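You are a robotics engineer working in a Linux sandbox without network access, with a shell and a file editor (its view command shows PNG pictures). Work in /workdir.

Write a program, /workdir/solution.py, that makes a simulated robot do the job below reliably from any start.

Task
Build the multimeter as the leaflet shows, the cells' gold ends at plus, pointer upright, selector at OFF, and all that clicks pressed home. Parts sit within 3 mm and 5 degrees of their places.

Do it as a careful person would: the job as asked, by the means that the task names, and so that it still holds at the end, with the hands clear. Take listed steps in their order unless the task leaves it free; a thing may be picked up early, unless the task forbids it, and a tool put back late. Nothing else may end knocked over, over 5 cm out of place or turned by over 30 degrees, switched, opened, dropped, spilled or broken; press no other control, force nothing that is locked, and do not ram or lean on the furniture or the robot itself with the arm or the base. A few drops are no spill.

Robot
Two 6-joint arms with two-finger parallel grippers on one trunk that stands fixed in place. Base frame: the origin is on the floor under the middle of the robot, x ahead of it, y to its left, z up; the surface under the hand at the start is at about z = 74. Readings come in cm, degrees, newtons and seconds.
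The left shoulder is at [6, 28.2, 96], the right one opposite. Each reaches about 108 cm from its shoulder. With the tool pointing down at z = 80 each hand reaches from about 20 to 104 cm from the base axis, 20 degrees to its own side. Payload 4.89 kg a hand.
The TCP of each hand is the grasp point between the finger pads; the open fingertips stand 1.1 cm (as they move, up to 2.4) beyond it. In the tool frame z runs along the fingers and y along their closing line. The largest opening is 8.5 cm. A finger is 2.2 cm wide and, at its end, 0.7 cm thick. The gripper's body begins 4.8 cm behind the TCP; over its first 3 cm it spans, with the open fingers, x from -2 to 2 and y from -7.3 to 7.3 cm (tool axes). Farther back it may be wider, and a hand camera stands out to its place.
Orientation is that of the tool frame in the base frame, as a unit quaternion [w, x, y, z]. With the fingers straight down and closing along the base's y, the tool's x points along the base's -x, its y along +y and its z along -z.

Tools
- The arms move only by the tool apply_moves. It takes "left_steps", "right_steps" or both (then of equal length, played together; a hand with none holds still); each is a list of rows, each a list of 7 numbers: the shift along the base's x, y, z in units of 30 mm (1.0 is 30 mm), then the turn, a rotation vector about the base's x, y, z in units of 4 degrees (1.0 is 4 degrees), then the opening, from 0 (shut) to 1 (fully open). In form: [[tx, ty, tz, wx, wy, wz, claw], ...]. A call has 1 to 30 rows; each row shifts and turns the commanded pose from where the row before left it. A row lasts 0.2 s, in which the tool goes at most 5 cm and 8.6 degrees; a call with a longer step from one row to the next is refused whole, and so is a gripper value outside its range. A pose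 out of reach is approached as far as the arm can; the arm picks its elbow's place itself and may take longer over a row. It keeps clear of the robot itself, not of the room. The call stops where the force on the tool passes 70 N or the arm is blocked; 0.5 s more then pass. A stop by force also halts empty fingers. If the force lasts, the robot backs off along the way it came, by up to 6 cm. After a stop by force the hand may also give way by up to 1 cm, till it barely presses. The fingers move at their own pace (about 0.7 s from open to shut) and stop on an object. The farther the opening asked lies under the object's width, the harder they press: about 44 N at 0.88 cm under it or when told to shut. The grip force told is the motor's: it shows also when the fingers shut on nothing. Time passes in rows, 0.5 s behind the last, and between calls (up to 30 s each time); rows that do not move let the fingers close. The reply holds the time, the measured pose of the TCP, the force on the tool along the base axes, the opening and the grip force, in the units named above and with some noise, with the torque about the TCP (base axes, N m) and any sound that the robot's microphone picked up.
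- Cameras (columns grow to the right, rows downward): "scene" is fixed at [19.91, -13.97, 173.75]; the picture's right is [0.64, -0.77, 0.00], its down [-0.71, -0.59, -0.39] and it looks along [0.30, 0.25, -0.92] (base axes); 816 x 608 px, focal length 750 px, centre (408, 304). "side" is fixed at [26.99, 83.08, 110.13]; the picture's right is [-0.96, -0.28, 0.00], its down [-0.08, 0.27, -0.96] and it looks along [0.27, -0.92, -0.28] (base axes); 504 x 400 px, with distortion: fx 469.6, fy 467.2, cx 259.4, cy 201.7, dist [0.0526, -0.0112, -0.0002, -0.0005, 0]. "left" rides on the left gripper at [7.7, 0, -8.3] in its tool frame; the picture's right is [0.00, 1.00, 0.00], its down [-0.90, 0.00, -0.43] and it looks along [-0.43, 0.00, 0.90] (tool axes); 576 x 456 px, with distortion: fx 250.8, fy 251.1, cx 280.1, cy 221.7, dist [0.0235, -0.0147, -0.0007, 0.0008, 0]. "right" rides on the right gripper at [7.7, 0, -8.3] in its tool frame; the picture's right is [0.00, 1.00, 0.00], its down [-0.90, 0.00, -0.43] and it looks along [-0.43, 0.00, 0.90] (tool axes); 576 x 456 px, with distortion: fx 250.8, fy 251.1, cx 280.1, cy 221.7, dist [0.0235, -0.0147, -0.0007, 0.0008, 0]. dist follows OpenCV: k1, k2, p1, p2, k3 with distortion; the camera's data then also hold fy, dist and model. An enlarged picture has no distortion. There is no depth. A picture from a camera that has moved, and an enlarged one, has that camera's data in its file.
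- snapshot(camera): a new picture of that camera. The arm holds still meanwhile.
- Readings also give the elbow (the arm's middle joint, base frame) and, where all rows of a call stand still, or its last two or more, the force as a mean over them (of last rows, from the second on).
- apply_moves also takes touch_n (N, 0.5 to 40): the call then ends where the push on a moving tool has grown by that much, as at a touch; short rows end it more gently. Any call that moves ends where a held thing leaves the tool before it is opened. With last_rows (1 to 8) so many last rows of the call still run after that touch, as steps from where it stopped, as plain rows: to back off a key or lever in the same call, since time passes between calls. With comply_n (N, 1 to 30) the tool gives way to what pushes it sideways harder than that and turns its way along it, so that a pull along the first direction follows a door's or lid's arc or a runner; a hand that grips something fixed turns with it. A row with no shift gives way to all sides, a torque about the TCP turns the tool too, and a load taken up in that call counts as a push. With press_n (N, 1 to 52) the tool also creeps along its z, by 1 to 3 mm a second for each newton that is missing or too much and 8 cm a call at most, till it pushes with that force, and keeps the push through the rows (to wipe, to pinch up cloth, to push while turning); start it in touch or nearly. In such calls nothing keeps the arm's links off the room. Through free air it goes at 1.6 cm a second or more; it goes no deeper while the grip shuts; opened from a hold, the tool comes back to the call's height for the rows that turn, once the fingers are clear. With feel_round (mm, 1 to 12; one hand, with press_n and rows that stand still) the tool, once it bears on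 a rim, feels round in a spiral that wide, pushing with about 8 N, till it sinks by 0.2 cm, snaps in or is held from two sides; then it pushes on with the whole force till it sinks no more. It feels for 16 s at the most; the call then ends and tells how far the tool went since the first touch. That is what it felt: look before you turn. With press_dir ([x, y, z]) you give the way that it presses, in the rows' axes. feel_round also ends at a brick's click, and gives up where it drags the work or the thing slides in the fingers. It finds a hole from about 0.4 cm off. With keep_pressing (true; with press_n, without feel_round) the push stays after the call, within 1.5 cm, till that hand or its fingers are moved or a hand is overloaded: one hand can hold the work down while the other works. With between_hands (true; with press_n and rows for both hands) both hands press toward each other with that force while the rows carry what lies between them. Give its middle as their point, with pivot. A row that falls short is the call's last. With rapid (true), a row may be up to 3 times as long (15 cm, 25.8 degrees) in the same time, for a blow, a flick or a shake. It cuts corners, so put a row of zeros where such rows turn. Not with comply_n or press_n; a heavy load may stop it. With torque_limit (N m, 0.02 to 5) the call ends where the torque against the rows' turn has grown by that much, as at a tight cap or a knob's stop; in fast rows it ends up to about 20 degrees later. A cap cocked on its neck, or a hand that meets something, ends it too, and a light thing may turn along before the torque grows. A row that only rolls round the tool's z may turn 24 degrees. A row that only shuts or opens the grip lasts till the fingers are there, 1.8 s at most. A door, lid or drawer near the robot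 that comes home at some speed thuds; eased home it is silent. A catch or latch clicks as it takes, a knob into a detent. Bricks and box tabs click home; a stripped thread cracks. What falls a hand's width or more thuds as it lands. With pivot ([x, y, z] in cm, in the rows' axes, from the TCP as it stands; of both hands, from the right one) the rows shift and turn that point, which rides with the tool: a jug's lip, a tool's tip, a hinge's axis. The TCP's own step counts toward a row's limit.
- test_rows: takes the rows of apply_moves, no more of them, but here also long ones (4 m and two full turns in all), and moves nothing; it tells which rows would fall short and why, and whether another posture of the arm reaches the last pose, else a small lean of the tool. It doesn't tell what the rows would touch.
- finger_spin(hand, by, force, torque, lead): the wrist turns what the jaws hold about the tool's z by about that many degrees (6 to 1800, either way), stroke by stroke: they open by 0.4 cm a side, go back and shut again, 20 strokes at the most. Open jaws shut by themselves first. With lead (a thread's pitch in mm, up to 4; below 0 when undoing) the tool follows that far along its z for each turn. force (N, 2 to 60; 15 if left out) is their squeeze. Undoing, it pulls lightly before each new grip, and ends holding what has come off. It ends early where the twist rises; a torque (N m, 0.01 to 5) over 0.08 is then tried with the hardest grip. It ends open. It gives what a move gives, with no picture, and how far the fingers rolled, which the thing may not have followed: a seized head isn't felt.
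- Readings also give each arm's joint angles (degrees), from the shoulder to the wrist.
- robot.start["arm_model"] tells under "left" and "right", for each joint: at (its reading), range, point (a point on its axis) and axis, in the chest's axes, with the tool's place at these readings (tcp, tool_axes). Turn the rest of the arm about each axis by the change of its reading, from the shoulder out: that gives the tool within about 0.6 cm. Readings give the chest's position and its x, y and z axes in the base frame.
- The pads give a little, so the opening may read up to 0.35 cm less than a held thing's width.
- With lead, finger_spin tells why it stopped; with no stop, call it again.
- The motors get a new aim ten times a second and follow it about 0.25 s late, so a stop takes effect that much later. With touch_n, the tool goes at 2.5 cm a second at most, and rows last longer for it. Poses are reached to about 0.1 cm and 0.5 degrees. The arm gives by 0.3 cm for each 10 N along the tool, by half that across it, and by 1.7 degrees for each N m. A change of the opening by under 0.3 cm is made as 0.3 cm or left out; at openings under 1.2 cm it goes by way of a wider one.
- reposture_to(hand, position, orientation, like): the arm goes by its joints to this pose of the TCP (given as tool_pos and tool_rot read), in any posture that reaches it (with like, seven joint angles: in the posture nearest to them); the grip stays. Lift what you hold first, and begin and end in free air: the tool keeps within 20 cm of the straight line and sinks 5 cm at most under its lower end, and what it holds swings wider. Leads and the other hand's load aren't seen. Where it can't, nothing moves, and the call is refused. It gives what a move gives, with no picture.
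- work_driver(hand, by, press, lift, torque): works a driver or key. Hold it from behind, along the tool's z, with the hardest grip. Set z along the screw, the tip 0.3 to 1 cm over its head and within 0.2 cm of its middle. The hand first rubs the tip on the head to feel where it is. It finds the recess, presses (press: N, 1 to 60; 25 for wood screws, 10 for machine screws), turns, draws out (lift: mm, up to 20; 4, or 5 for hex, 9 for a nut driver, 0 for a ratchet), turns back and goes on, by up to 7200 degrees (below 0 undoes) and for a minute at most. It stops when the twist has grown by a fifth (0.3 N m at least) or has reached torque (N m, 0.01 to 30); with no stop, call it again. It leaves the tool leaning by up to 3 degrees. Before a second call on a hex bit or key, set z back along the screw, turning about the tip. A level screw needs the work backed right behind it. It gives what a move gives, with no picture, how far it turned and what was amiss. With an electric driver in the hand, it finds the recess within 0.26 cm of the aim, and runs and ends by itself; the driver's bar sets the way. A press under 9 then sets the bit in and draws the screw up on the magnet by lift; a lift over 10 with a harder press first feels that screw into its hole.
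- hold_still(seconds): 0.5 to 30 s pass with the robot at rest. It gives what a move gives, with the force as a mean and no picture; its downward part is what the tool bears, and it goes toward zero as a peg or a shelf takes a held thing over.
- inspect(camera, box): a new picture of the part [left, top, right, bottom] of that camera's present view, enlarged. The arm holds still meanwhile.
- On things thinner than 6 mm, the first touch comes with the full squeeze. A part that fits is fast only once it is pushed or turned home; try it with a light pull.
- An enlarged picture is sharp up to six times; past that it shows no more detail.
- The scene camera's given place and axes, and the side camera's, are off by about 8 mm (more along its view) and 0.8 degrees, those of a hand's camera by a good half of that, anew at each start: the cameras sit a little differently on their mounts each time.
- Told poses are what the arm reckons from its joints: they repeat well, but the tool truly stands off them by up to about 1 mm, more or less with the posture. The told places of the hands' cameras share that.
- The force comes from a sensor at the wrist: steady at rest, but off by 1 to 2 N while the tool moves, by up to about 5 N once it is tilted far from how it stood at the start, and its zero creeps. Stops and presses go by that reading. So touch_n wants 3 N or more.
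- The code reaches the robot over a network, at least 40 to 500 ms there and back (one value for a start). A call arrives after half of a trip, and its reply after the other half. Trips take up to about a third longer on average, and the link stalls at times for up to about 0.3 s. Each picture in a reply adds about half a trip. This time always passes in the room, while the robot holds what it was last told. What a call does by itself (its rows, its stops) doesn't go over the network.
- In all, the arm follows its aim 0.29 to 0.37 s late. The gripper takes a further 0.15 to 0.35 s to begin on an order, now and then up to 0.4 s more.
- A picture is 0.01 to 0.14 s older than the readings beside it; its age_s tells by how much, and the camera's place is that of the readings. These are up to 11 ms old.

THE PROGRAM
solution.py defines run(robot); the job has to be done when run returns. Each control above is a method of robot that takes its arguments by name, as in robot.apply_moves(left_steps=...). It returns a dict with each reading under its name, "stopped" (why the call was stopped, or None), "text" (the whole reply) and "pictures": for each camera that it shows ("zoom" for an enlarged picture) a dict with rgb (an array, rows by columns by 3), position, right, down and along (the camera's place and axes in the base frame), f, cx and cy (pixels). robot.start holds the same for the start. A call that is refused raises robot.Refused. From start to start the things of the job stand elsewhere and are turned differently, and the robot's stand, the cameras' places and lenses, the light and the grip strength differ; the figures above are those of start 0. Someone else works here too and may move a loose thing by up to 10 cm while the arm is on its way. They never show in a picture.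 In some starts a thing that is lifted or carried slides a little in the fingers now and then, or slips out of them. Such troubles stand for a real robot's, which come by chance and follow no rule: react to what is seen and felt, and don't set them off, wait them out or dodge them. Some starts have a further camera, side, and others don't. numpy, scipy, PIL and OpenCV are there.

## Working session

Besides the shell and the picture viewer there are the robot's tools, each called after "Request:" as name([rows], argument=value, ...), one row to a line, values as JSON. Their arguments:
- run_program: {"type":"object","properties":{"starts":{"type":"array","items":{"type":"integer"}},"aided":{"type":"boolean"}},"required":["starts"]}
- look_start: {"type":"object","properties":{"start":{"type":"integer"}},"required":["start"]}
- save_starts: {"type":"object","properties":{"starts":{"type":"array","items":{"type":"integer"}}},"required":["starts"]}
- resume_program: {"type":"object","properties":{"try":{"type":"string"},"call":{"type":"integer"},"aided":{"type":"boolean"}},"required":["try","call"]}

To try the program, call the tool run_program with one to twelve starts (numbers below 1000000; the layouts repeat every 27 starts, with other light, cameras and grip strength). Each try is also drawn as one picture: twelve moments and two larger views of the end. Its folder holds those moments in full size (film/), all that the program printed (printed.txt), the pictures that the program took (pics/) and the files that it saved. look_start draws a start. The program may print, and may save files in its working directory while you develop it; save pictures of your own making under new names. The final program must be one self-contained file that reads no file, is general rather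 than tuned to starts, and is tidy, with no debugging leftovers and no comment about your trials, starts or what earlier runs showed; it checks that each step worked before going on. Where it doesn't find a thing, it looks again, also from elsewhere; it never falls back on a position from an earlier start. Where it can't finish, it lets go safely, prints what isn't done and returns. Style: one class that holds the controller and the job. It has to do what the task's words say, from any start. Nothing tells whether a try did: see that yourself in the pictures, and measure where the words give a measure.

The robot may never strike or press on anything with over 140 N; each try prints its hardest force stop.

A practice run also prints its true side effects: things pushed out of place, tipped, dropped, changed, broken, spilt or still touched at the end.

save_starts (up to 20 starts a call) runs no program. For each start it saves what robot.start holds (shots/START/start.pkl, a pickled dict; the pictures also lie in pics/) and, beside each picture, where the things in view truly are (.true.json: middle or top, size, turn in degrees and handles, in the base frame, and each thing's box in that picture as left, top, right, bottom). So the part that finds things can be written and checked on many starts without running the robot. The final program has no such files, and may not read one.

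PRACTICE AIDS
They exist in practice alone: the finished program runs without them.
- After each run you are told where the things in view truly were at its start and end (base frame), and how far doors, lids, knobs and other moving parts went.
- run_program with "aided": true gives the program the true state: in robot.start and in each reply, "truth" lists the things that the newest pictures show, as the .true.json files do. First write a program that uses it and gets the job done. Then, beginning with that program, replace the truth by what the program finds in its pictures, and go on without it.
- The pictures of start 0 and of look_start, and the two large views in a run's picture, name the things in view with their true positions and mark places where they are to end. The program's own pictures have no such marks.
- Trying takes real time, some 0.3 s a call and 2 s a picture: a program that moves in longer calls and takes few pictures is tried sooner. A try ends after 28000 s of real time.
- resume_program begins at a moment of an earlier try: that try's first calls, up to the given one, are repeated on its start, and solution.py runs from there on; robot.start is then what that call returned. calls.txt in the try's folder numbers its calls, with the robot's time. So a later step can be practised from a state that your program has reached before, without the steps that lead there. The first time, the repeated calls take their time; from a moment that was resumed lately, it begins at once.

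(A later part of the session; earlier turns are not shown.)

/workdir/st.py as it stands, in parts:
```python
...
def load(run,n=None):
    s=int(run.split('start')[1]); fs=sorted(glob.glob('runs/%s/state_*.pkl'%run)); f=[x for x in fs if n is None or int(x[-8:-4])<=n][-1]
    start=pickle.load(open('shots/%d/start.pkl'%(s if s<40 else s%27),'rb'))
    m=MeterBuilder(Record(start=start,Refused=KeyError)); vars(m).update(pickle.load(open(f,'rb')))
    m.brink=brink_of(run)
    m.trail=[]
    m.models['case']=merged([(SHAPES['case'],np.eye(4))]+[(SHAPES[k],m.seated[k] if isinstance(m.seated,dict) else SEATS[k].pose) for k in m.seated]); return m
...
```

Request:
run_program(starts=[7041,7341,7640,7916,8230,8519,8814,9102,9405,9716,9991,10312])

```text
start 7041: the program ran to its end; ended at 1628 s after 930 calls; force stops 0; side effects: none; picture: runs/039_start7041/film.png
truly, at the start (base frame, cm): meter case middle [49.1, 4.0, 76.3], turned -90.0 degrees; block battery middle [51.6, 18.8, 76.2], turned -79.0 degrees; switch rotor middle [44.4, -28.4, 75.5], turned 165.0 degrees; scale plate middle [51.8, 29.5, 76.3], turned -90.0 degrees; round cell middle [30.2, 33.2, 75.6], turned 179.0 degrees; round cell middle [31.1, 19.6, 75.6], turned -62.0 degrees; battery cover middle [58.6, 20.0, 77.0], turned -95.0 degrees; range board middle [44.4, 29.5, 77.8], turned -90.0 degrees; meter fuse middle [39.1, -20.7, 75.2], turned -114.0 degrees; buzzer middle [50.2, -30.5, 74.7], turned -174.0 degrees; zero trimmer middle [44.2, -20.2, 75.6], turned -81.0 degrees; range panel middle [56.5, -14.9, 76.5], turned -10.0 degrees; range selector middle [61.2, -22.6, 75.9], turned 107.0 degrees; zero wheel middle [61.0, -2.5, 75.6], turned -37.0 degrees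; red jack middle [39.4, -8.1, 75.6], turned 47.0 degrees; black jack middle [47.5, -19.5, 75.6], turned 166.0 degrees
truly, at the end (base frame, cm): meter case middle [49.4, 4.0, 76.3], turned -90.0 degrees; block battery middle [44.9, 4.0, 76.7], turned -90.0 degrees; switch rotor middle [49.4, 4.3, 77.0], turned -120.0 degrees; scale plate middle [55.0, 4.0, 77.2], turned -90.0 degrees; round cell middle [42.6, 6.7, 76.4], turned -90.0 degrees; round cell middle [42.6, 1.3, 76.4], turned -90.0 degrees; battery cover middle [43.8, 4.0, 77.5], turned -90.0 degrees; range board middle [49.4, 4.0, 77.8], turned -90.0 degrees; meter fuse middle [50.6, 7.6, 77.1], turned -90.0 degrees; buzzer middle [48.4, 7.1, 77.1], turned -48.0 degrees; zero trimmer middle [49.4, 1.3, 77.9], turned 179.0 degrees; range panel middle [49.4, 4.0, 76.9], turned -90.0 degrees; range selector middle [49.4, 4.3, 79.6], turned -91.0 degrees; zero wheel middle [49.4, 1.3, 79.2], turned -124.0 degrees; red jack middle [50.7, -0.6, 78.8], turned -89.0 degrees; black jack middle [48.1, -0.6, 78.8], turned -169.0 degrees

start 7341: the program ran to its end; ended at 1623 s after 873 calls; force stops 0; side effects: none; picture: runs/039_start7341/film.png
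truly, at the start (base frame, cm): meter case middle [44.1, -1.0, 76.3], turned -90.0 degrees; block battery middle [31.1, 5.6, 76.2], turned -163.0 degrees; switch rotor middle [24.3, -27.9, 75.2], turned -169.0 degrees; scale plate middle [46.8, 24.5, 76.3], turned -90.0 degrees; round cell middle [25.8, 27.7, 75.6], turned 103.0 degrees; round cell middle [21.9, 20.1, 74.7], turned -85.0 degrees; battery cover middle [53.6, 15.0, 77.0], turned -95.0 degrees; range board middle [39.4, 24.5, 77.8], turned -90.0 degrees; meter fuse middle [25.7, -6.1, 75.2], turned -78.0 degrees; buzzer middle [46.4, -25.3, 75.6], turned -91.0 degrees; zero trimmer middle [38.2, -27.2, 75.6], turned 26.0 degrees; range panel middle [43.1, -16.0, 76.5], turned -93.0 degrees; range selector middle [42.7, -31.0, 75.9], turned -162.0 degrees; zero wheel middle [29.6, -2.6, 75.6], turned -3.0 degrees; red jack middle [26.4, 5.7, 75.6], turned -147.0 degrees; black jack middle [32.3, -8.6, 75.6], turned -153.0 degrees
truly, at the end (base frame, cm): meter case middle [44.5, -1.1, 76.3], turned -90.0 degrees; block battery middle [40.0, -1.1, 76.6], turned 90.0 degrees; switch rotor middle [44.5, -0.7, 77.0], turned -114.0 degrees; scale plate middle [50.1, -1.1, 77.2], turned -90.0 degrees; round cell middle [37.6, -3.8, 76.4], turned -89.0 degrees; round cell middle [37.6, 1.6, 76.4], turned -90.0 degrees; battery cover middle [38.9, -1.1, 77.5], turned -90.0 degrees; range board middle [44.5, -1.1, 77.8], turned -90.0 degrees; meter fuse middle [45.7, 2.5, 77.1], turned -90.0 degrees; zero trimmer middle [44.5, -3.8, 77.9], turned -89.0 degrees; range panel middle [44.5, -1.1, 76.9], turned -90.0 degrees; range selector middle [44.5, -0.8, 79.6], turned -90.0 degrees; zero wheel middle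 [44.5, -3.8, 79.2], turned -94.0 degrees; red jack middle [45.8, -5.6, 78.8], turned 162.0 degrees; black jack middle [43.2, -5.7, 78.8], turned -93.0 degrees; meter movement middle [49.1, -1.0, 76.7], turned -90.0 degrees

start 7640: the program ran to its end; ended at 1811 s after 905 calls; force stops 0; side effects: none; picture: runs/039_start7640/film.png
truly, at the start (base frame, cm): meter case middle [59.1, -1.0, 76.3], turned -90.0 degrees; block battery middle [52.1, 16.1, 76.2], turned -25.0 degrees; switch rotor middle [51.4, -11.0, 75.5], turned -21.0 degrees; scale plate middle [61.8, 24.5, 76.3], turned -90.0 degrees; round cell middle [43.2, 26.6, 76.0], turned 17.0 degrees; round cell middle [39.9, 10.1, 75.6], turned 127.0 degrees; battery cover middle [68.6, 15.0, 77.0], turned -95.0 degrees; range board middle [54.4, 24.5, 77.8], turned -90.0 degrees; meter fuse middle [51.2, -31.6, 75.2], turned 120.0 degrees; buzzer middle [47.9, -28.2, 75.6], turned -105.0 degrees; zero trimmer middle [54.1, -21.5, 75.6], turned 119.0 degrees; range panel middle [42.4, -1.3, 76.5], turned 3.0 degrees; range selector middle [73.0, -27.4, 75.8], turned -32.0 degrees; zero wheel middle [40.1, -8.7, 75.6], turned -178.0 degrees; red jack middle [48.5, -23.2, 75.6], turned -105.0 degrees; black jack middle [47.1, -17.8, 75.6], turned -129.0 degrees
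truly, at the end (base frame, cm): meter case middle [59.6, -1.2, 76.3], turned -89.0 degrees; block battery middle [55.1, -1.2, 76.6], turned -89.0 degrees; switch rotor middle [59.6, -0.8, 77.0], turned 55.0 degrees; scale plate middle [65.2, -1.1, 77.2], turned -89.0 degrees; round cell middle [52.8, -3.9, 76.4], turned -90.0 degrees; round cell middle [52.8, 1.5, 76.4], turned -90.0 degrees; battery cover middle [54.0, -1.2, 77.5], turned -89.0 degrees; range board middle [59.6, -1.2, 77.8], turned -89.0 degrees; buzzer middle [58.6, 1.9, 77.1], turned -104.0 degrees; zero trimmer middle [59.7, -3.9, 77.9], turned 91.0 degrees; range panel middle [59.6, -1.2, 76.9], turned -89.0 degrees; range selector middle [59.6, -0.9, 79.6], turned -88.0 degrees; zero wheel middle [59.7, -3.9, 79.2], turned -87.0 degrees; red jack middle [61.0, -5.7, 78.8], turned 161.0 degrees; black jack middle [58.4, -5.8, 78.8], turned 169.0 degrees; meter movement middle [64.2, -1.1, 76.7], turned -89.0 degrees

start 7916: the program ran to its end; ended at 1750 s after 958 calls; force stops 0; side effects: none; picture: runs/039_start7916/film.png
truly, at the start (base frame, cm): meter case middle [54.1, 0.6, 76.3], turned -89.0 degrees; block battery middle [46.3, 12.9, 76.2], turned -86.0 degrees; switch rotor middle [66.3, -29.1, 75.5], turned 48.0 degrees; scale plate middle [56.2, 26.1, 76.3], turned -89.0 degrees; round cell middle [38.6, 31.6, 75.6], turned 16.0 degrees; round cell middle [34.9, 15.2, 75.6], turned -94.0 degrees; battery cover middle [65.8, 18.4, 77.0], turned 95.0 degrees; range board middle [48.8, 26.0, 77.8], turned -89.0 degrees; meter fuse middle [33.9, -19.0, 74.3], turned -72.0 degrees; buzzer middle [34.1, -11.3, 74.7], turned 89.0 degrees; zero trimmer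 middle [52.2, -33.7, 74.7], turned -117.0 degrees; range panel middle [53.4, -14.5, 76.5], turned -92.0 degrees; range selector middle [53.6, -26.5, 75.9], turned 97.0 degrees; zero wheel middle [47.1, -18.8, 75.6], turned -132.0 degrees; red jack middle [37.3, 1.1, 75.6], turned 16.0 degrees; black jack middle [43.4, -6.7, 75.6], turned 24.0 degrees
truly, at the end (base frame, cm): meter case middle [54.4, 0.6, 76.3], turned -89.0 degrees; block battery middle [49.9, 0.5, 76.7], turned -88.0 degrees; switch rotor middle [54.4, 0.9, 77.0], turned 123.0 degrees; scale plate middle [60.0, 0.7, 77.2], turned -89.0 degrees; round cell middle [47.6, -2.2, 76.4], turned -89.0 degrees; round cell middle [47.5, 3.2, 76.4], turned -89.0 degrees; battery cover middle [48.8, 0.5, 77.5], turned 91.0 degrees; range board middle [54.4, 0.6, 77.8], turned -89.0 degrees; meter fuse middle [55.6, 4.0, 77.2], turned 91.0 degrees; buzzer middle [53.4, 3.7, 77.1], turned -142.0 degrees; zero trimmer middle [54.5, -2.1, 77.9], turned -89.0 degrees; range panel middle [54.4, 0.6, 76.9], turned -89.0 degrees; range selector middle [54.4, 0.9, 79.6], turned -89.0 degrees; zero wheel middle [54.5, -2.1, 79.2], turned -41.0 degrees; red jack middle [55.8, -4.0, 78.8], turned 172.0 degrees; black jack middle [53.2, -4.0, 78.8], turned 168.0 degrees

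start 8230: the program ran to its end; ended at 1564 s after 864 calls; force stops 0; side effects: none; picture: runs/039_start8230/film.png
truly, at the start (base frame, cm): meter case middle [43.7, -1.0, 76.3], turned -89.0 degrees; block battery middle [37.9, 14.6, 76.2], turned -65.0 degrees; switch rotor middle [26.0, -0.9, 75.5], turned -158.0 degrees; scale plate middle [46.2, 24.5, 76.3], turned -89.0 degrees; round cell middle [24.8, 29.1, 75.6], turned -154.0 degrees; round cell middle [25.0, 22.1, 75.6], turned -63.0 degrees; battery cover middle [54.2, 28.0, 77.0], turned -100.0 degrees; range board middle [38.8, 24.4, 77.8], turned -89.0 degrees; meter fuse middle [55.0, -31.6, 75.2], turned 158.0 degrees; buzzer middle [37.2, -23.6, 75.6], turned -164.0 degrees; zero trimmer middle [56.1, -7.5, 75.6], turned 0.0 degrees; range panel middle [42.8, -16.0, 76.5], turned -93.0 degrees; range selector middle [36.9, -29.5, 75.9], turned 127.0 degrees; zero wheel middle [47.8, -32.2, 75.6], turned -145.0 degrees; red jack middle [25.4, -22.9, 75.6], turned 21.0 degrees; black jack middle [43.8, -31.1, 75.6], turned -11.0 degrees
truly, at the end (base frame, cm): meter case middle [44.0, -1.1, 76.3], turned -89.0 degrees; block battery middle [39.3, -1.1, 76.7], turned -89.0 degrees; switch rotor middle [44.0, -0.8, 77.0], turned 113.0 degrees; scale plate middle [49.6, -1.0, 77.2], turned -89.0 degrees; round cell middle [37.1, 1.5, 76.4], turned -89.0 degrees; round cell middle [37.1, -3.9, 76.4], turned -90.0 degrees; battery cover middle [38.4, -1.1, 77.5], turned 91.0 degrees; range board middle [44.0, -1.1, 77.8], turned -89.0 degrees; meter fuse middle [45.1, 2.5, 77.1], turned 91.0 degrees; buzzer middle [42.9, 2.0, 77.1], turned -163.0 degrees; zero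 trimmer middle [44.0, -3.8, 77.9], turned -179.0 degrees; range panel middle [44.0, -1.1, 76.9], turned -89.0 degrees; range selector middle [43.9, -0.8, 79.6], turned -89.0 degrees; zero wheel middle [44.0, -3.8, 79.2], turned -55.0 degrees; red jack middle [45.3, -5.6, 78.8], turned -161.0 degrees; black jack middle [42.7, -5.7, 78.8], turned 168.0 degrees

start 8519: the program ran to its end; ended at 1801 s after 932 calls; force stops 0; side effects: none; picture: runs/039_start8519/film.png
truly, at the start (base frame, cm): meter case middle [44.1, -1.0, 76.3], turned -90.0 degrees; block battery middle [39.7, 9.1, 76.2], turned 76.0 degrees; switch rotor middle [34.9, -32.5, 75.5], turned 74.0 degrees; scale plate middle [46.8, 24.5, 76.3], turned -90.0 degrees; round cell middle [29.2, 18.6, 76.0], turned 155.0 degrees; round cell middle [27.8, 7.1, 75.6], turned 150.0 degrees; battery cover middle [53.6, 15.0, 77.0], turned -95.0 degrees; range board middle [39.4, 24.5, 77.8], turned -90.0 degrees; meter fuse middle [44.0, -33.5, 75.2], turned 173.0 degrees; buzzer middle [33.0, -1.1, 75.6], turned 148.0 degrees; zero trimmer middle [55.5, -24.3, 75.6], turned -4.0 degrees; range panel middle [40.4, -19.1, 76.5], turned 90.0 degrees; range selector middle [43.9, -28.4, 75.9], turned 0.0 degrees; zero wheel middle [23.3, -22.9, 74.7], turned 176.0 degrees; red jack middle [29.5, -11.3, 75.6], turned 12.0 degrees; black jack middle [26.3, -14.9, 75.6], turned 112.0 degrees
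truly, at the end (base frame, cm): meter case middle [44.5, -1.1, 76.3], turned -90.0 degrees; block battery middle [40.0, -1.2, 76.6], turned 90.0 degrees; switch rotor middle [44.4, -0.8, 77.0], turned 148.0 degrees; scale plate middle [50.1, -1.0, 77.2], turned -90.0 degrees; round cell middle [37.6, -3.8, 76.4], turned -89.0 degrees; round cell middle [37.6, 1.6, 76.4], turned -90.0 degrees; battery cover middle [38.9, -1.1, 77.5], turned -90.0 degrees; range board middle [44.5, -1.1, 77.8], turned -89.0 degrees; meter fuse middle [45.6, 2.5, 77.1], turned -89.0 degrees; buzzer middle [43.4, 2.0, 77.1], turned 148.0 degrees; zero trimmer middle [44.5, -3.8, 77.9], turned 0.0 degrees; range panel middle [44.5, -1.1, 76.9], turned -90.0 degrees; range selector middle [44.4, -0.8, 79.6], turned -90.0 degrees; zero wheel middle [44.5, -3.8, 79.2], turned 86.0 degrees; red jack middle [45.8, -5.7, 78.8], turned -126.0 degrees; black jack middle [43.2, -5.7, 78.8], turned -107.0 degrees

start 8814: the program ran to its end; ended at 1964 s after 1060 calls; force stops 1, the hardest at 70 N; side effects: none; picture: runs/039_start8814/film.png
truly, at the start (base frame, cm): meter case middle [49.1, -1.0, 76.3], turned -90.0 degrees; block battery middle [48.6, 10.3, 76.2], turned -176.0 degrees; switch rotor middle [29.1, -17.4, 75.2], turned 122.0 degrees; scale plate middle [51.8, 24.5, 76.3], turned -90.0 degrees; round cell middle [30.8, 18.7, 75.6], turned -47.0 degrees; round cell middle [35.1, 15.0, 76.5], turned -90.0 degrees; battery cover middle [58.6, 15.0, 77.0], turned -95.0 degrees; range board middle [44.4, 24.5, 77.8], turned -90.0 degrees; meter fuse middle [34.9, 2.4, 75.2], turned 135.0 degrees; buzzer middle [63.4, -8.7, 74.7], turned 98.0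 degrees; zero trimmer middle [43.0, -29.6, 75.6], turned 102.0 degrees; range panel middle [48.1, -16.0, 76.5], turned -93.0 degrees; range selector middle [39.6, -22.8, 75.9], turned 9.0 degrees; zero wheel middle [57.9, -32.1, 75.6], turned 46.0 degrees; red jack middle [39.8, -35.0, 74.7], turned -60.0 degrees; black jack middle [37.1, -16.9, 75.6], turned 25.0 degrees
truly, at the end (base frame, cm): meter case middle [49.5, -1.0, 76.3], turned -90.0 degrees; block battery middle [44.9, -1.0, 76.6], turned 90.0 degrees; switch rotor middle [49.5, -0.7, 77.0], turned -152.0 degrees; scale plate middle [55.0, -0.9, 77.2], turned -90.0 degrees; round cell middle [42.6, 1.7, 76.4], turned -90.0 degrees; round cell middle [42.6, -3.7, 76.4], turned -90.0 degrees; battery cover middle [43.9, -1.0, 77.5], turned -90.0 degrees; range board middle [49.5, -1.0, 77.8], turned -90.0 degrees; meter fuse middle [50.6, 2.4, 77.1], turned -90.0 degrees; buzzer middle [48.4, 2.1, 77.1], turned 69.0 degrees; zero trimmer middle [49.5, -3.7, 77.9], turned 91.0 degrees; range panel middle [49.5, -1.0, 76.9], turned -90.0 degrees; range selector middle [49.5, -0.7, 79.6], turned -89.0 degrees; zero wheel middle [49.5, -3.7, 79.2], turned 136.0 degrees; red jack middle [50.8, -5.6, 78.8], turned -151.0 degrees; black jack middle [48.2, -5.6, 78.8], turned -152.0 degrees

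start 9102: the program ran to its end; ended at 1763 s after 908 calls; force stops 0; side effects: none; picture: runs/039_start9102/film.png
truly, at the start (base frame, cm): meter case middle [44.1, 4.0, 76.3], turned -90.0 degrees; block battery middle [38.5, 18.2, 76.2], turned -57.0 degrees; switch rotor middle [23.1, -28.2, 74.6], turned 95.0 degrees; scale plate middle [46.8, 29.5, 76.3], turned -90.0 degrees; round cell middle [20.2, 20.2, 74.7], turned 152.0 degrees; round cell middle [27.9, 13.2, 75.6], turned -51.0 degrees; battery cover middle [53.6, 20.0, 77.0], turned -95.0 degrees; range board middle [39.4, 29.5, 77.8], turned -90.0 degrees; meter fuse middle [25.8, 0.1, 75.2], turned -12.0 degrees; buzzer middle [32.0, -4.7, 75.6], turned -31.0 degrees; zero trimmer middle [53.6, -26.4, 75.6], turned -40.0 degrees; range panel middle [43.1, -11.0, 76.5], turned -93.0 degrees; range selector middle [41.1, -23.0, 75.9], turned -93.0 degrees; zero wheel middle [49.7, -25.6, 75.6], turned -71.0 degrees; red jack middle [36.3, -17.6, 75.6], turned 136.0 degrees; black jack middle [35.4, -23.8, 75.6], turned 68.0 degrees
truly, at the end (base frame, cm): meter case middle [44.6, 3.9, 76.3], turned -90.0 degrees; block battery middle [40.1, 3.9, 76.6], turned -90.0 degrees; switch rotor middle [44.6, 4.3, 77.0], turned 176.0 degrees; scale plate middle [50.1, 4.0, 77.2], turned -90.0 degrees; round cell middle [37.7, 6.6, 76.4], turned -90.0 degrees; round cell middle [37.8, 1.2, 76.4], turned -89.0 degrees; battery cover middle [39.0, 3.9, 77.5], turned -90.0 degrees; range board middle [44.6, 3.9, 77.8], turned -90.0 degrees; meter fuse middle [45.8, 7.5, 77.1], turned -90.0 degrees; buzzer middle [43.6, 7.0, 77.1], turned -32.0 degrees; zero trimmer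 middle [44.6, 1.2, 77.9], turned -91.0 degrees; range panel middle [44.6, 3.9, 76.9], turned -90.0 degrees; range selector middle [44.6, 4.2, 79.6], turned -90.0 degrees; zero wheel middle [44.6, 1.2, 79.2], turned 19.0 degrees; red jack middle [45.9, -0.7, 78.8], turned 145.0 degrees; black jack middle [43.3, -0.7, 78.8], turned -121.0 degrees

start 9405: the program ran to its end; ended at 1792 s after 936 calls; force stops 0; side effects: none; picture: runs/039_start9405/film.png
truly, at the start (base frame, cm): meter case middle [43.6, -0.8, 76.3], turned -89.0 degrees; block battery middle [37.6, 13.0, 76.2], turned 121.0 degrees; switch rotor middle [23.9, -26.1, 75.1], turned 78.0 degrees; scale plate middle [45.8, 24.8, 76.3], turned -89.0 degrees; round cell middle [22.4, 27.2, 75.3], turned -16.0 degrees; round cell middle [26.0, 10.5, 75.6], turned -41.0 degrees; battery cover middle [52.8, 15.4, 77.0], turned -94.0 degrees; range board middle [38.4, 24.6, 77.8], turned -89.0 degrees; meter fuse middle [23.1, -7.8, 74.8], turned -159.0 degrees; buzzer middle [28.4, -8.0, 75.6], turned -167.0 degrees; zero trimmer middle [21.5, -19.5, 74.7], turned 104.0 degrees; range panel middle [42.9, -15.8, 76.5], turned -92.0 degrees; range selector middle [36.2, -32.8, 75.9], turned -36.0 degrees; zero wheel middle [49.2, -34.4, 74.8], turned -5.0 degrees; red jack middle [26.2, -31.0, 75.6], turned 94.0 degrees; black jack middle [21.3, -10.7, 74.7], turned 125.0 degrees
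truly, at the end (base frame, cm): meter case middle [43.9, -0.8, 76.3], turned -89.0 degrees; block battery middle [39.4, -0.9, 76.7], turned 92.0 degrees; switch rotor middle [43.9, -0.5, 77.0], turned 139.0 degrees; scale plate middle [49.5, -0.7, 77.2], turned -89.0 degrees; round cell middle [37.0, 1.7, 76.4], turned -87.0 degrees; round cell middle [37.1, -3.7, 76.4], turned -89.0 degrees; battery cover middle [38.3, -0.9, 77.5], turned -89.0 degrees; range board middle [43.9, -0.8, 77.8], turned -89.0 degrees; meter fuse middle [45.0, 2.6, 77.1], turned 91.0 degrees; buzzer middle [42.8, 2.3, 77.1], turned 164.0 degrees; zero trimmer middle [44.0, -3.5, 77.9], turned 92.0 degrees; range panel middle [43.9, -0.8, 76.9], turned -89.0 degrees; range selector middle [43.9, -0.5, 79.6], turned -89.0 degrees; zero wheel middle [44.0, -3.5, 79.2], turned 174.0 degrees; red jack middle [45.3, -5.4, 78.8], turned 119.0 degrees; black jack middle [42.7, -5.4, 78.8], turned 25.0 degrees

start 9716: the program ran to its end; ended at 1806 s after 890 calls; force stops 0; side effects: none; picture: runs/039_start9716/film.png
truly, at the start (base frame, cm): meter case middle [54.0, -0.8, 76.3], turned 89.0 degrees; block battery middle [41.0, 11.9, 76.2], turned -85.0 degrees; switch rotor middle [28.0, -9.3, 75.2], turned -86.0 degrees; scale plate middle [50.9, 25.2, 76.3], turned -89.0 degrees; round cell middle [32.5, 28.8, 75.8], turned 101.0 degrees; round cell middle [32.9, 8.7, 75.6], turned -75.0 degrees; battery cover middle [57.9, 15.8, 77.0], turned -94.0 degrees; range board middle [43.5, 25.0, 77.8], turned -89.0 degrees; meter fuse middle [30.2, -3.1, 75.2], turned 131.0 degrees; buzzer middle [36.8, -10.4, 75.6], turned 179.0 degrees; zero trimmer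 middle [37.6, -7.5, 75.6], turned -179.0 degrees; range panel middle [48.1, -15.4, 76.5], turned -92.0 degrees; range selector middle [60.6, -25.8, 75.9], turned 160.0 degrees; zero wheel middle [40.7, -26.9, 75.6], turned -158.0 degrees; red jack middle [31.7, 0.7, 75.6], turned -177.0 degrees; black jack middle [51.5, -24.5, 75.6], turned 18.0 degrees
truly, at the end (base frame, cm): meter case middle [54.5, -0.6, 76.3], turned 89.0 degrees; block battery middle [59.0, -0.7, 76.6], turned -91.0 degrees; switch rotor middle [54.5, -0.9, 77.0], turned 136.0 degrees; scale plate middle [48.9, -0.5, 77.2], turned 89.0 degrees; round cell middle [61.3, -3.4, 76.4], turned 89.0 degrees; round cell middle [61.4, 2.0, 76.4], turned 89.0 degrees; battery cover middle [60.1, -0.7, 77.5], turned -91.0 degrees; range board middle [54.5, -0.6, 77.8], turned 89.0 degrees; meter fuse middle [53.2, -4.0, 77.1], turned 89.0 degrees; buzzer middle [55.4, -3.7, 77.1], turned 178.0 degrees; zero trimmer middle [54.5, 2.1, 77.9], turned -2.0 degrees; range panel middle [54.5, -0.6, 76.9], turned 89.0 degrees; range selector middle [54.5, -0.9, 79.6], turned 90.0 degrees; zero wheel middle [54.5, 2.1, 79.2], turned -68.0 degrees; red jack middle [53.3, 4.0, 78.8], turned -42.0 degrees; black jack middle [55.9, 4.0, 78.8], turned 100.0 degrees

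start 9991: the program ran to its end; ended at 1584 s after 927 calls; force stops 0; side effects: none; picture: runs/039_start9991/film.png
truly, at the start (base frame, cm): meter case middle [44.1, -6.0, 76.3], turned -90.0 degrees; block battery middle [36.7, 9.8, 76.2], turned -122.0 degrees; switch rotor middle [56.8, -11.5, 75.5], turned -82.0 degrees; scale plate middle [46.8, 19.5, 76.3], turned -90.0 degrees; round cell middle [27.3, 24.2, 75.6], turned 173.0 degrees; round cell middle [30.1, 10.0, 76.5], turned -90.0 degrees; battery cover middle [53.6, 10.0, 77.0], turned -95.0 degrees; range board middle [39.4, 19.5, 77.8], turned -90.0 degrees; meter fuse middle [27.5, -24.4, 75.6], turned 129.0 degrees; buzzer middle [26.5, -7.4, 75.6], turned 116.0 degrees; zero trimmer middle [23.8, -24.8, 75.0], turned 144.0 degrees; range panel middle [43.1, -21.0, 76.5], turned -93.0 degrees; range selector middle [35.2, -36.7, 75.9], turned -70.0 degrees; zero wheel middle [28.4, -14.7, 75.6], turned -115.0 degrees; red jack middle [31.4, -32.3, 75.6], turned 31.0 degrees; black jack middle [31.7, -24.5, 75.6], turned 82.0 degrees
truly, at the end (base frame, cm): meter case middle [44.3, -5.9, 76.3], turned -89.0 degrees; block battery middle [39.8, -6.0, 76.6], turned -89.0 degrees; switch rotor middle [44.3, -5.6, 77.0], turned -6.0 degrees; scale plate middle [49.9, -5.8, 77.2], turned -89.0 degrees; round cell middle [37.4, -3.3, 76.4], turned -89.0 degrees; round cell middle [37.5, -8.7, 76.4], turned -89.0 degrees; battery cover middle [38.7, -6.0, 77.5], turned -89.0 degrees; range board middle [44.3, -5.9, 77.8], turned -89.0 degrees; meter fuse middle [45.5, -2.4, 77.1], turned 91.0 degrees; buzzer middle [43.3, -2.9, 77.1], turned 118.0 degrees; zero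 trimmer middle [44.4, -8.6, 77.9], turned -89.0 degrees; range panel middle [44.3, -5.9, 76.9], turned -89.0 degrees; range selector middle [44.3, -5.6, 79.6], turned -89.0 degrees; zero wheel middle [44.4, -8.6, 79.2], turned -100.0 degrees; red jack middle [45.7, -10.5, 78.8], turned 143.0 degrees; black jack middle [43.1, -10.6, 78.8], turned 169.0 degrees

start 10312: the program ran to its end; ended at 1640 s after 897 calls; force stops 0; side effects: none; picture: runs/039_start10312/film.png
truly, at the start (base frame, cm): meter case middle [49.1, -1.0, 76.3], turned -90.0 degrees; block battery middle [43.4, 15.6, 76.2], turned 172.0 degrees; switch rotor middle [61.7, -6.4, 75.5], turned -9.0 degrees; scale plate middle [51.8, 24.5, 76.3], turned -90.0 degrees; round cell middle [27.9, 24.0, 75.2], turned -138.0 degrees; round cell middle [31.9, 14.6, 75.6], turned 101.0 degrees; battery cover middle [58.6, 15.0, 77.0], turned -95.0 degrees; range board middle [44.4, 24.5, 77.8], turned -90.0 degrees; meter fuse middle [38.4, -19.8, 75.2], turned -55.0 degrees; buzzer middle [34.2, 2.5, 75.6], turned -165.0 degrees; zero trimmer middle [37.5, -26.1, 75.6], turned 171.0 degrees; range panel middle [48.1, -16.0, 76.5], turned -93.0 degrees; range selector middle [61.9, -26.3, 75.9], turned 143.0 degrees; zero wheel middle [36.8, -7.5, 75.6], turned 85.0 degrees; red jack middle [47.9, -26.7, 75.6], turned -44.0 degrees; black jack middle [39.1, -31.0, 75.6], turned 33.0 degrees
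truly, at the end (base frame, cm): meter case middle [49.3, -1.1, 76.3], turned -90.0 degrees; block battery middle [44.8, -1.0, 76.7], turned -90.0 degrees; switch rotor middle [49.4, -0.8, 77.0], turned 59.0 degrees; scale plate middle [54.9, -1.0, 77.2], turned -90.0 degrees; round cell middle [42.5, 1.6, 76.4], turned -90.0 degrees; round cell middle [42.5, -3.8, 76.4], turned -90.0 degrees; battery cover middle [43.7, -1.1, 77.5], turned -90.0 degrees; range board middle [49.3, -1.1, 77.8], turned -90.0 degrees; meter fuse middle [50.5, 2.5, 77.1], turned -90.0 degrees; buzzer middle [48.3, 2.0, 77.1], turned -165.0 degrees; zero trimmer middle [49.3, -3.8, 77.9], turned -88.0 degrees; range panel middle [49.3, -1.1, 76.9], turned -90.0 degrees; range selector middle [49.3, -0.8, 79.6], turned -90.0 degrees; zero wheel middle [49.3, -3.8, 79.2], turned 174.0 degrees; red jack middle [50.6, -5.7, 78.8], turned 148.0 degrees; black jack middle [48.0, -5.7, 78.8], turned -171.0 degrees
```

```bash
cd /workdir && export OMP_NUM_THREADS=1 && cmp solution.py v/final_039.py && for d in runs/039_*; do echo "$d: $(wc -c < $d/printed.txt) bytes printed"; cat $d/printed.txt; done; cat endv.py; python3 endv.py 039; ls runs/039_start8814; grep -n -i "force\b.*stop\|stopped\|70" runs/039_start8814/calls.txt | head; head -5 runs/039_start8814/calls.txt
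```

```text
runs/039_start10312: 0 bytes printed
runs/039_start7041: 0 bytes printed
runs/039_start7341: 0 bytes printed
runs/039_start7640: 0 bytes printed
runs/039_start7916: 0 bytes printed
runs/039_start8230: 0 bytes printed
runs/039_start8519: 0 bytes printed
runs/039_start8814: 0 bytes printed
runs/039_start9102: 0 bytes printed
runs/039_start9405: 0 bytes printed
runs/039_start9716: 0 bytes printed
runs/039_start9991: 0 bytes printed
# endv.py RUN: rectified late pictures of scale and selector for each start
import cv2,numpy as np,sys,glob,json,os
def cam(f):
    J=json.load(open(f[:-3]+'json')); return np.array(J['position']),np.array([J['right'],J['down'],J['along']]),J['f'],J['cx'],J['cy']
def warp(f,c,z,hx,hy,s):
    p,A,F,cx,cy=cam(f); im=cv2.imread(f)
    v,u=np.mgrid[:int(2*hx*s),:int(2*hy*s)]; P=np.stack([c[0]+hx-v/s,c[1]+hy-u/s,0*u+z],-1); q=(P-p)@A.T
    return cv2.remap(im,(F*q[...,0]/q[...,2]+cx).astype('f4'),(F*q[...,1]/q[...,2]+cy).astype('f4'),cv2.INTER_CUBIC)
def aim(f,z):
    p,A,F,cx,cy=cam(f); h,w=cv2.imread(f).shape[:2]; r=np.array([(w/2-cx)/F,(h/2-cy)/F,1])@A; return p+r*(z-p[2])/r[2]
tiles=[]; C=int(os.environ.get('C',4)); S=int(os.environ.get('S',22))
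for d in [d for r in sys.argv[1:] for d in sorted(glob.glob('runs/%s_start*'%r if '_' not in r else 'runs/'+r.replace('_','_start')),key=lambda d:int(d.split('start')[1]))]:
    fs=sorted(glob.glob(d+'/pics/*_zoom.png'),key=lambda f:int(os.path.basename(f).split('_')[0]))
    c=aim(fs[-2],79.6); best=None
    sg=-1 if int(d.split('start')[1])%27==23 else 1
    for f in fs[-75:]:
        p,A,F,_,_=cam(f); sc=c+(5.6*sg,0,-2); r=sc-p; 
        w=warp(f,sc,77.5,2.2,5,6).astype(float); g=w.min(-1); vis=(g>70).mean()
        score=vis**4*min(F/np.linalg.norm(r),30)*(abs(r[2])/np.linalg.norm(r))**3
        if best is None or score>best[0]: best=score,f
    a=warp(best[1],c+(5.6*sg,0,0),77.5,3.8,7,S); b=warp(fs[-2],c,80.6,3.2,7,S)
    t=np.vstack([a,b]); t=(255*(t/255)**.7).astype('u1'); cv2.putText(t,d.split('start')[1]+' #'+os.path.basename(best[1]).split('_')[0]+'/'+os.path.basename(fs[-2]).split('_')[0],(4,16),0,.5,(255,255,0),1,cv2.LINE_AA); tiles.append(t)
tiles+=[tiles[0]*0]*(-len(tiles)%C); cv2.imwrite('v/a.png',np.vstack([np.hstack(tiles[i:i+C]) for i in range(0,len(tiles),C)]))
calls.txt
film
film.png
pics
printed.txt
solution.py
70:70 163.7 s apply_moves
74:74 170.4 s apply_moves
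170:170 331.9 s test_rows
191:191 370.4 s apply_moves
192:192 370.5 s inspect
193:193 370.8 s inspect
270:270 514.2 s test_rows
370:370 695.8 s apply_moves
373:373 701.0 s apply_moves
374:374 701.2 s inspect
1 2.8 s apply_moves
2 4.5 s apply_moves
3 4.7 s inspect
4 4.9 s inspect
5 6.8 s apply_moves
```

View /workdir/v/a.png

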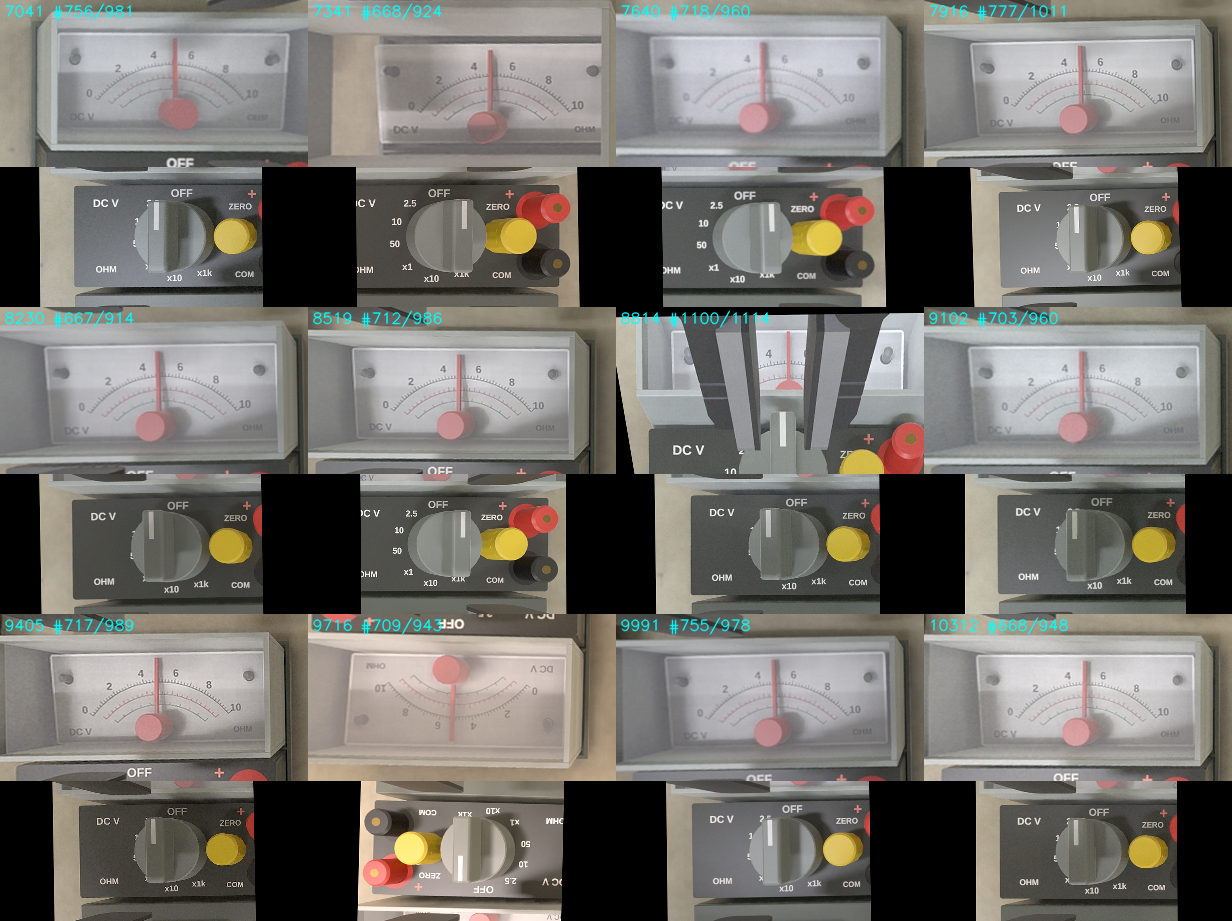

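View /workdir/runs/039_start8814/film.png

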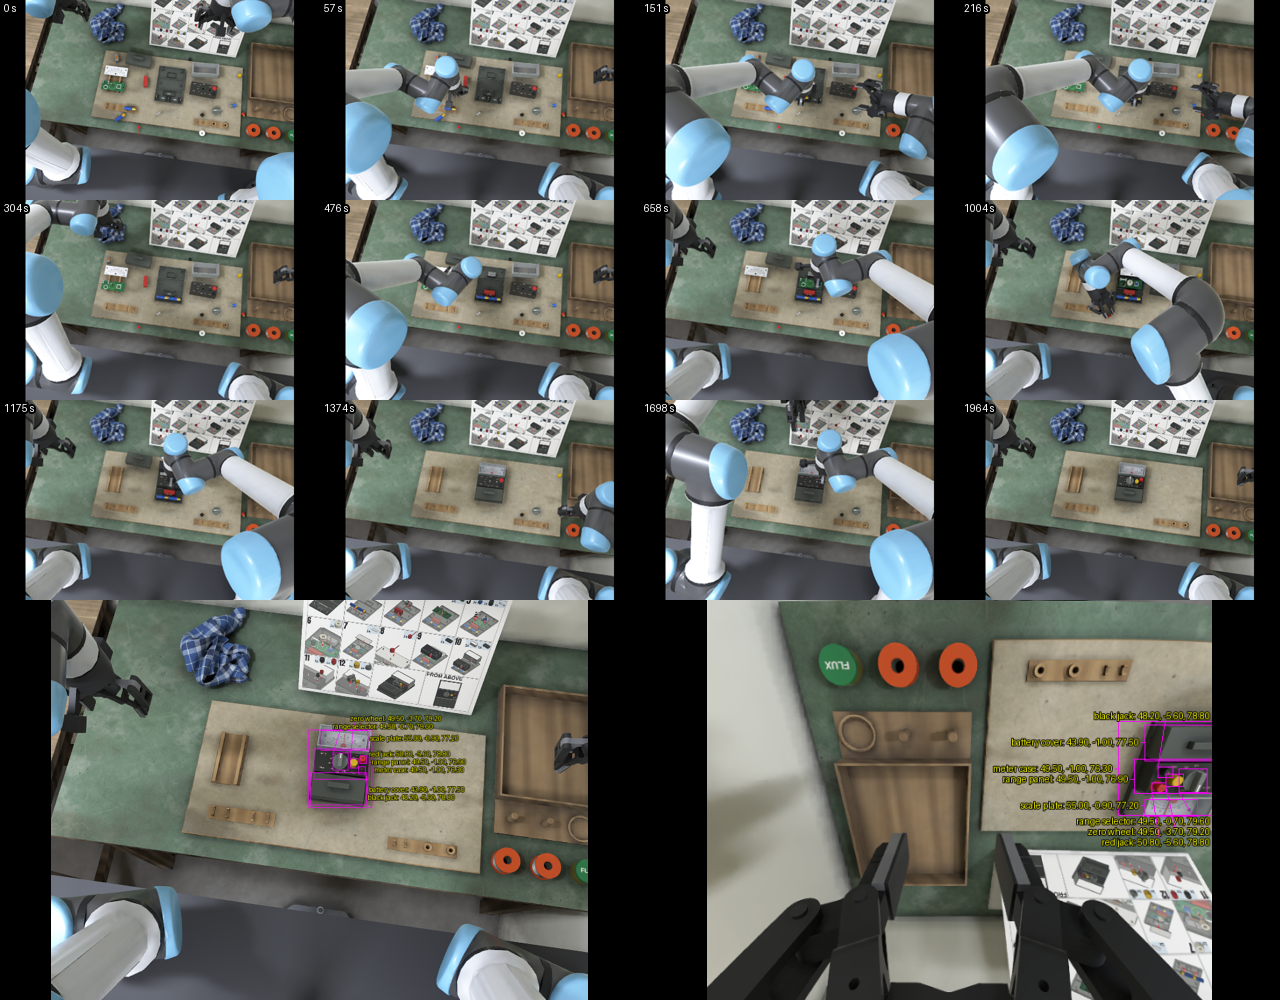

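```bash
cd /workdir && cat pv.py | head -30; python3 - <<'E'
import glob,json,os,numpy as np
d='runs/039_start8814'
calls={int(l.split()[0]):float(l.split()[1]) for l in open(d+'/calls.txt')}
fs=sorted(glob.glob(d+'/pics/*_zoom.json'),key=lambda f:int(os.path.basename(f).split('_')[0]))
print(json.load(open(fs[0])).keys(), len(fs))
out=[]
for f in fs:
    J=json.load(open(f)); p=np.array(J['position']); a=np.array(J['along'])
    out.append('%s:%d'%(os.path.basename(f).split('_')[0],p[2]))
print(' '.join(out))
E
ls runs/039_start8814/pics | sed 's/[0-9]*_//' | sort | uniq -c
```

```text
# pv.py RUN_START first last [step]: montage of the program's own pictures, by picture number
import cv2,numpy as np,sys,glob,json,os
run,s=sys.argv[1].split('_'); d='runs/%s_start%s/pics/'%(run,s); a,b=int(sys.argv[2]),int(sys.argv[3]); step=int(sys.argv[4]) if len(sys.argv)>4 else 1
fs=sorted((f for f in glob.glob(d+'*_zoom.png')),key=lambda f:int(os.path.basename(f).split('_')[0])); fs=[f for f in fs if a<=int(os.path.basename(f).split('_')[0])<=b][::step]
ims=[]
for f in fs:
    J=json.load(open(f[:-3]+'json')); im=cv2.resize(cv2.imread(f),(288,228),interpolation=cv2.INTER_AREA)
    cv2.putText(im,os.path.basename(f).split('_')[0]+' %s'%np.round(J['position']).astype(int),(4,16),0,.5,(255,255,0),1,cv2.LINE_AA); ims.append(im)
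ims+=[ims[0]*0]*(-len(ims)%6); cv2.imwrite('v/a.png',np.vstack([np.hstack(ims[i:i+6]) for i in range(0,len(ims),6)])); print(len(fs))
dict_keys(['position', 'right', 'down', 'along', 'f', 'cx', 'cy', 'age_s']) 240
003:126 004:126 007:126 008:126 009:126 010:126 013:107 014:107 016:107 017:107 020:108 021:107 023:107 024:107 047:95 051:95 055:88 067:88 068:99 070:88 071:99 081:90 082:99 094:89 095:99 101:96 104:96 108:89 120:88 121:99 130:90 131:99 143:89 144:99 150:96 153:96 156:91 163:96 166:95 170:95 173:95 176:96 179:95 183:86 196:96 199:96 203:90 214:88 215:93 221:90 222:93 236:90 237:93 244:96 247:96 250:89 261:89 262:93 264:88 265:93 270:90 271:93 277:97 280:97 283:94 297:98 301:98 320:91 321:93 327:95 331:95 334:90 347:96 350:96 353:90 363:89 364:94 372:91 373:94 384:91 385:94 391:94 394:94 397:87 407:88 408:93 415:89 416:93 427:91 428:93 434:95 437:95 440:88 450:89 451:99 460:90 461:99 472:91 473:99 479:95 482:95 485:87 495:93 496:96 504:93 505:96 515:91 516:96 521:96 524:96 527:88 538:88 539:99 541:88 542:99 547:89 548:100 553:94 556:94 560:85 573:96 576:96 581:91 596:95 599:95 602:88 613:89 614:106 619:91 620:106 631:91 632:106 637:96 640:96 643:90 654:92 655:102 657:92 658:102 664:90 665:102 678:91 679:102 685:97 688:97 691:91 701:92 702:97 704:92 705:97 710:91 711:97 725:91 726:97 731:97 734:97 737:91 748:93 749:96 751:93 752:96 759:92 760:96 772:91 773:96 778:94 781:94 785:88 795:94 798:94 801:85 810:94 813:94 816:86 825:94 828:94 833:88 842:94 845:94 849:88 858:94 861:94 865:88 875:94 878:94 881:85 890:94 893:94 896:86 905:94 908:94 912:81 925:95 928:95 931:90 942:85 943:107 945:85 946:107 951:87 952:107 964:91 965:107 970:95 973:95 976:90 987:83 988:107 990:83 991:107 996:85 997:107 1008:91 1009:107 1014:95 1018:95 1021:88 1031:90 1032:96 1034:90 1035:96 1041:91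 1042:96 1053:91 1054:96 1059:95 1062:96 1065:95 1068:96 1071:96 1074:96 1078:89 1088:91 1089:102 1091:91 1092:102 1100:93 1101:102 1114:92 1115:102
      1 left.json
      1 left.png
      1 right.json
      1 right.png
      1 scene.json
      1 scene.png
      1 side.json
      1 side.png
    240 zoom.json
    240 zoom.png
```

```bash
cd /workdir && python3 pv.py 039_8814 778 952 && cp v/a.png v/b.png
```

```text
36
```

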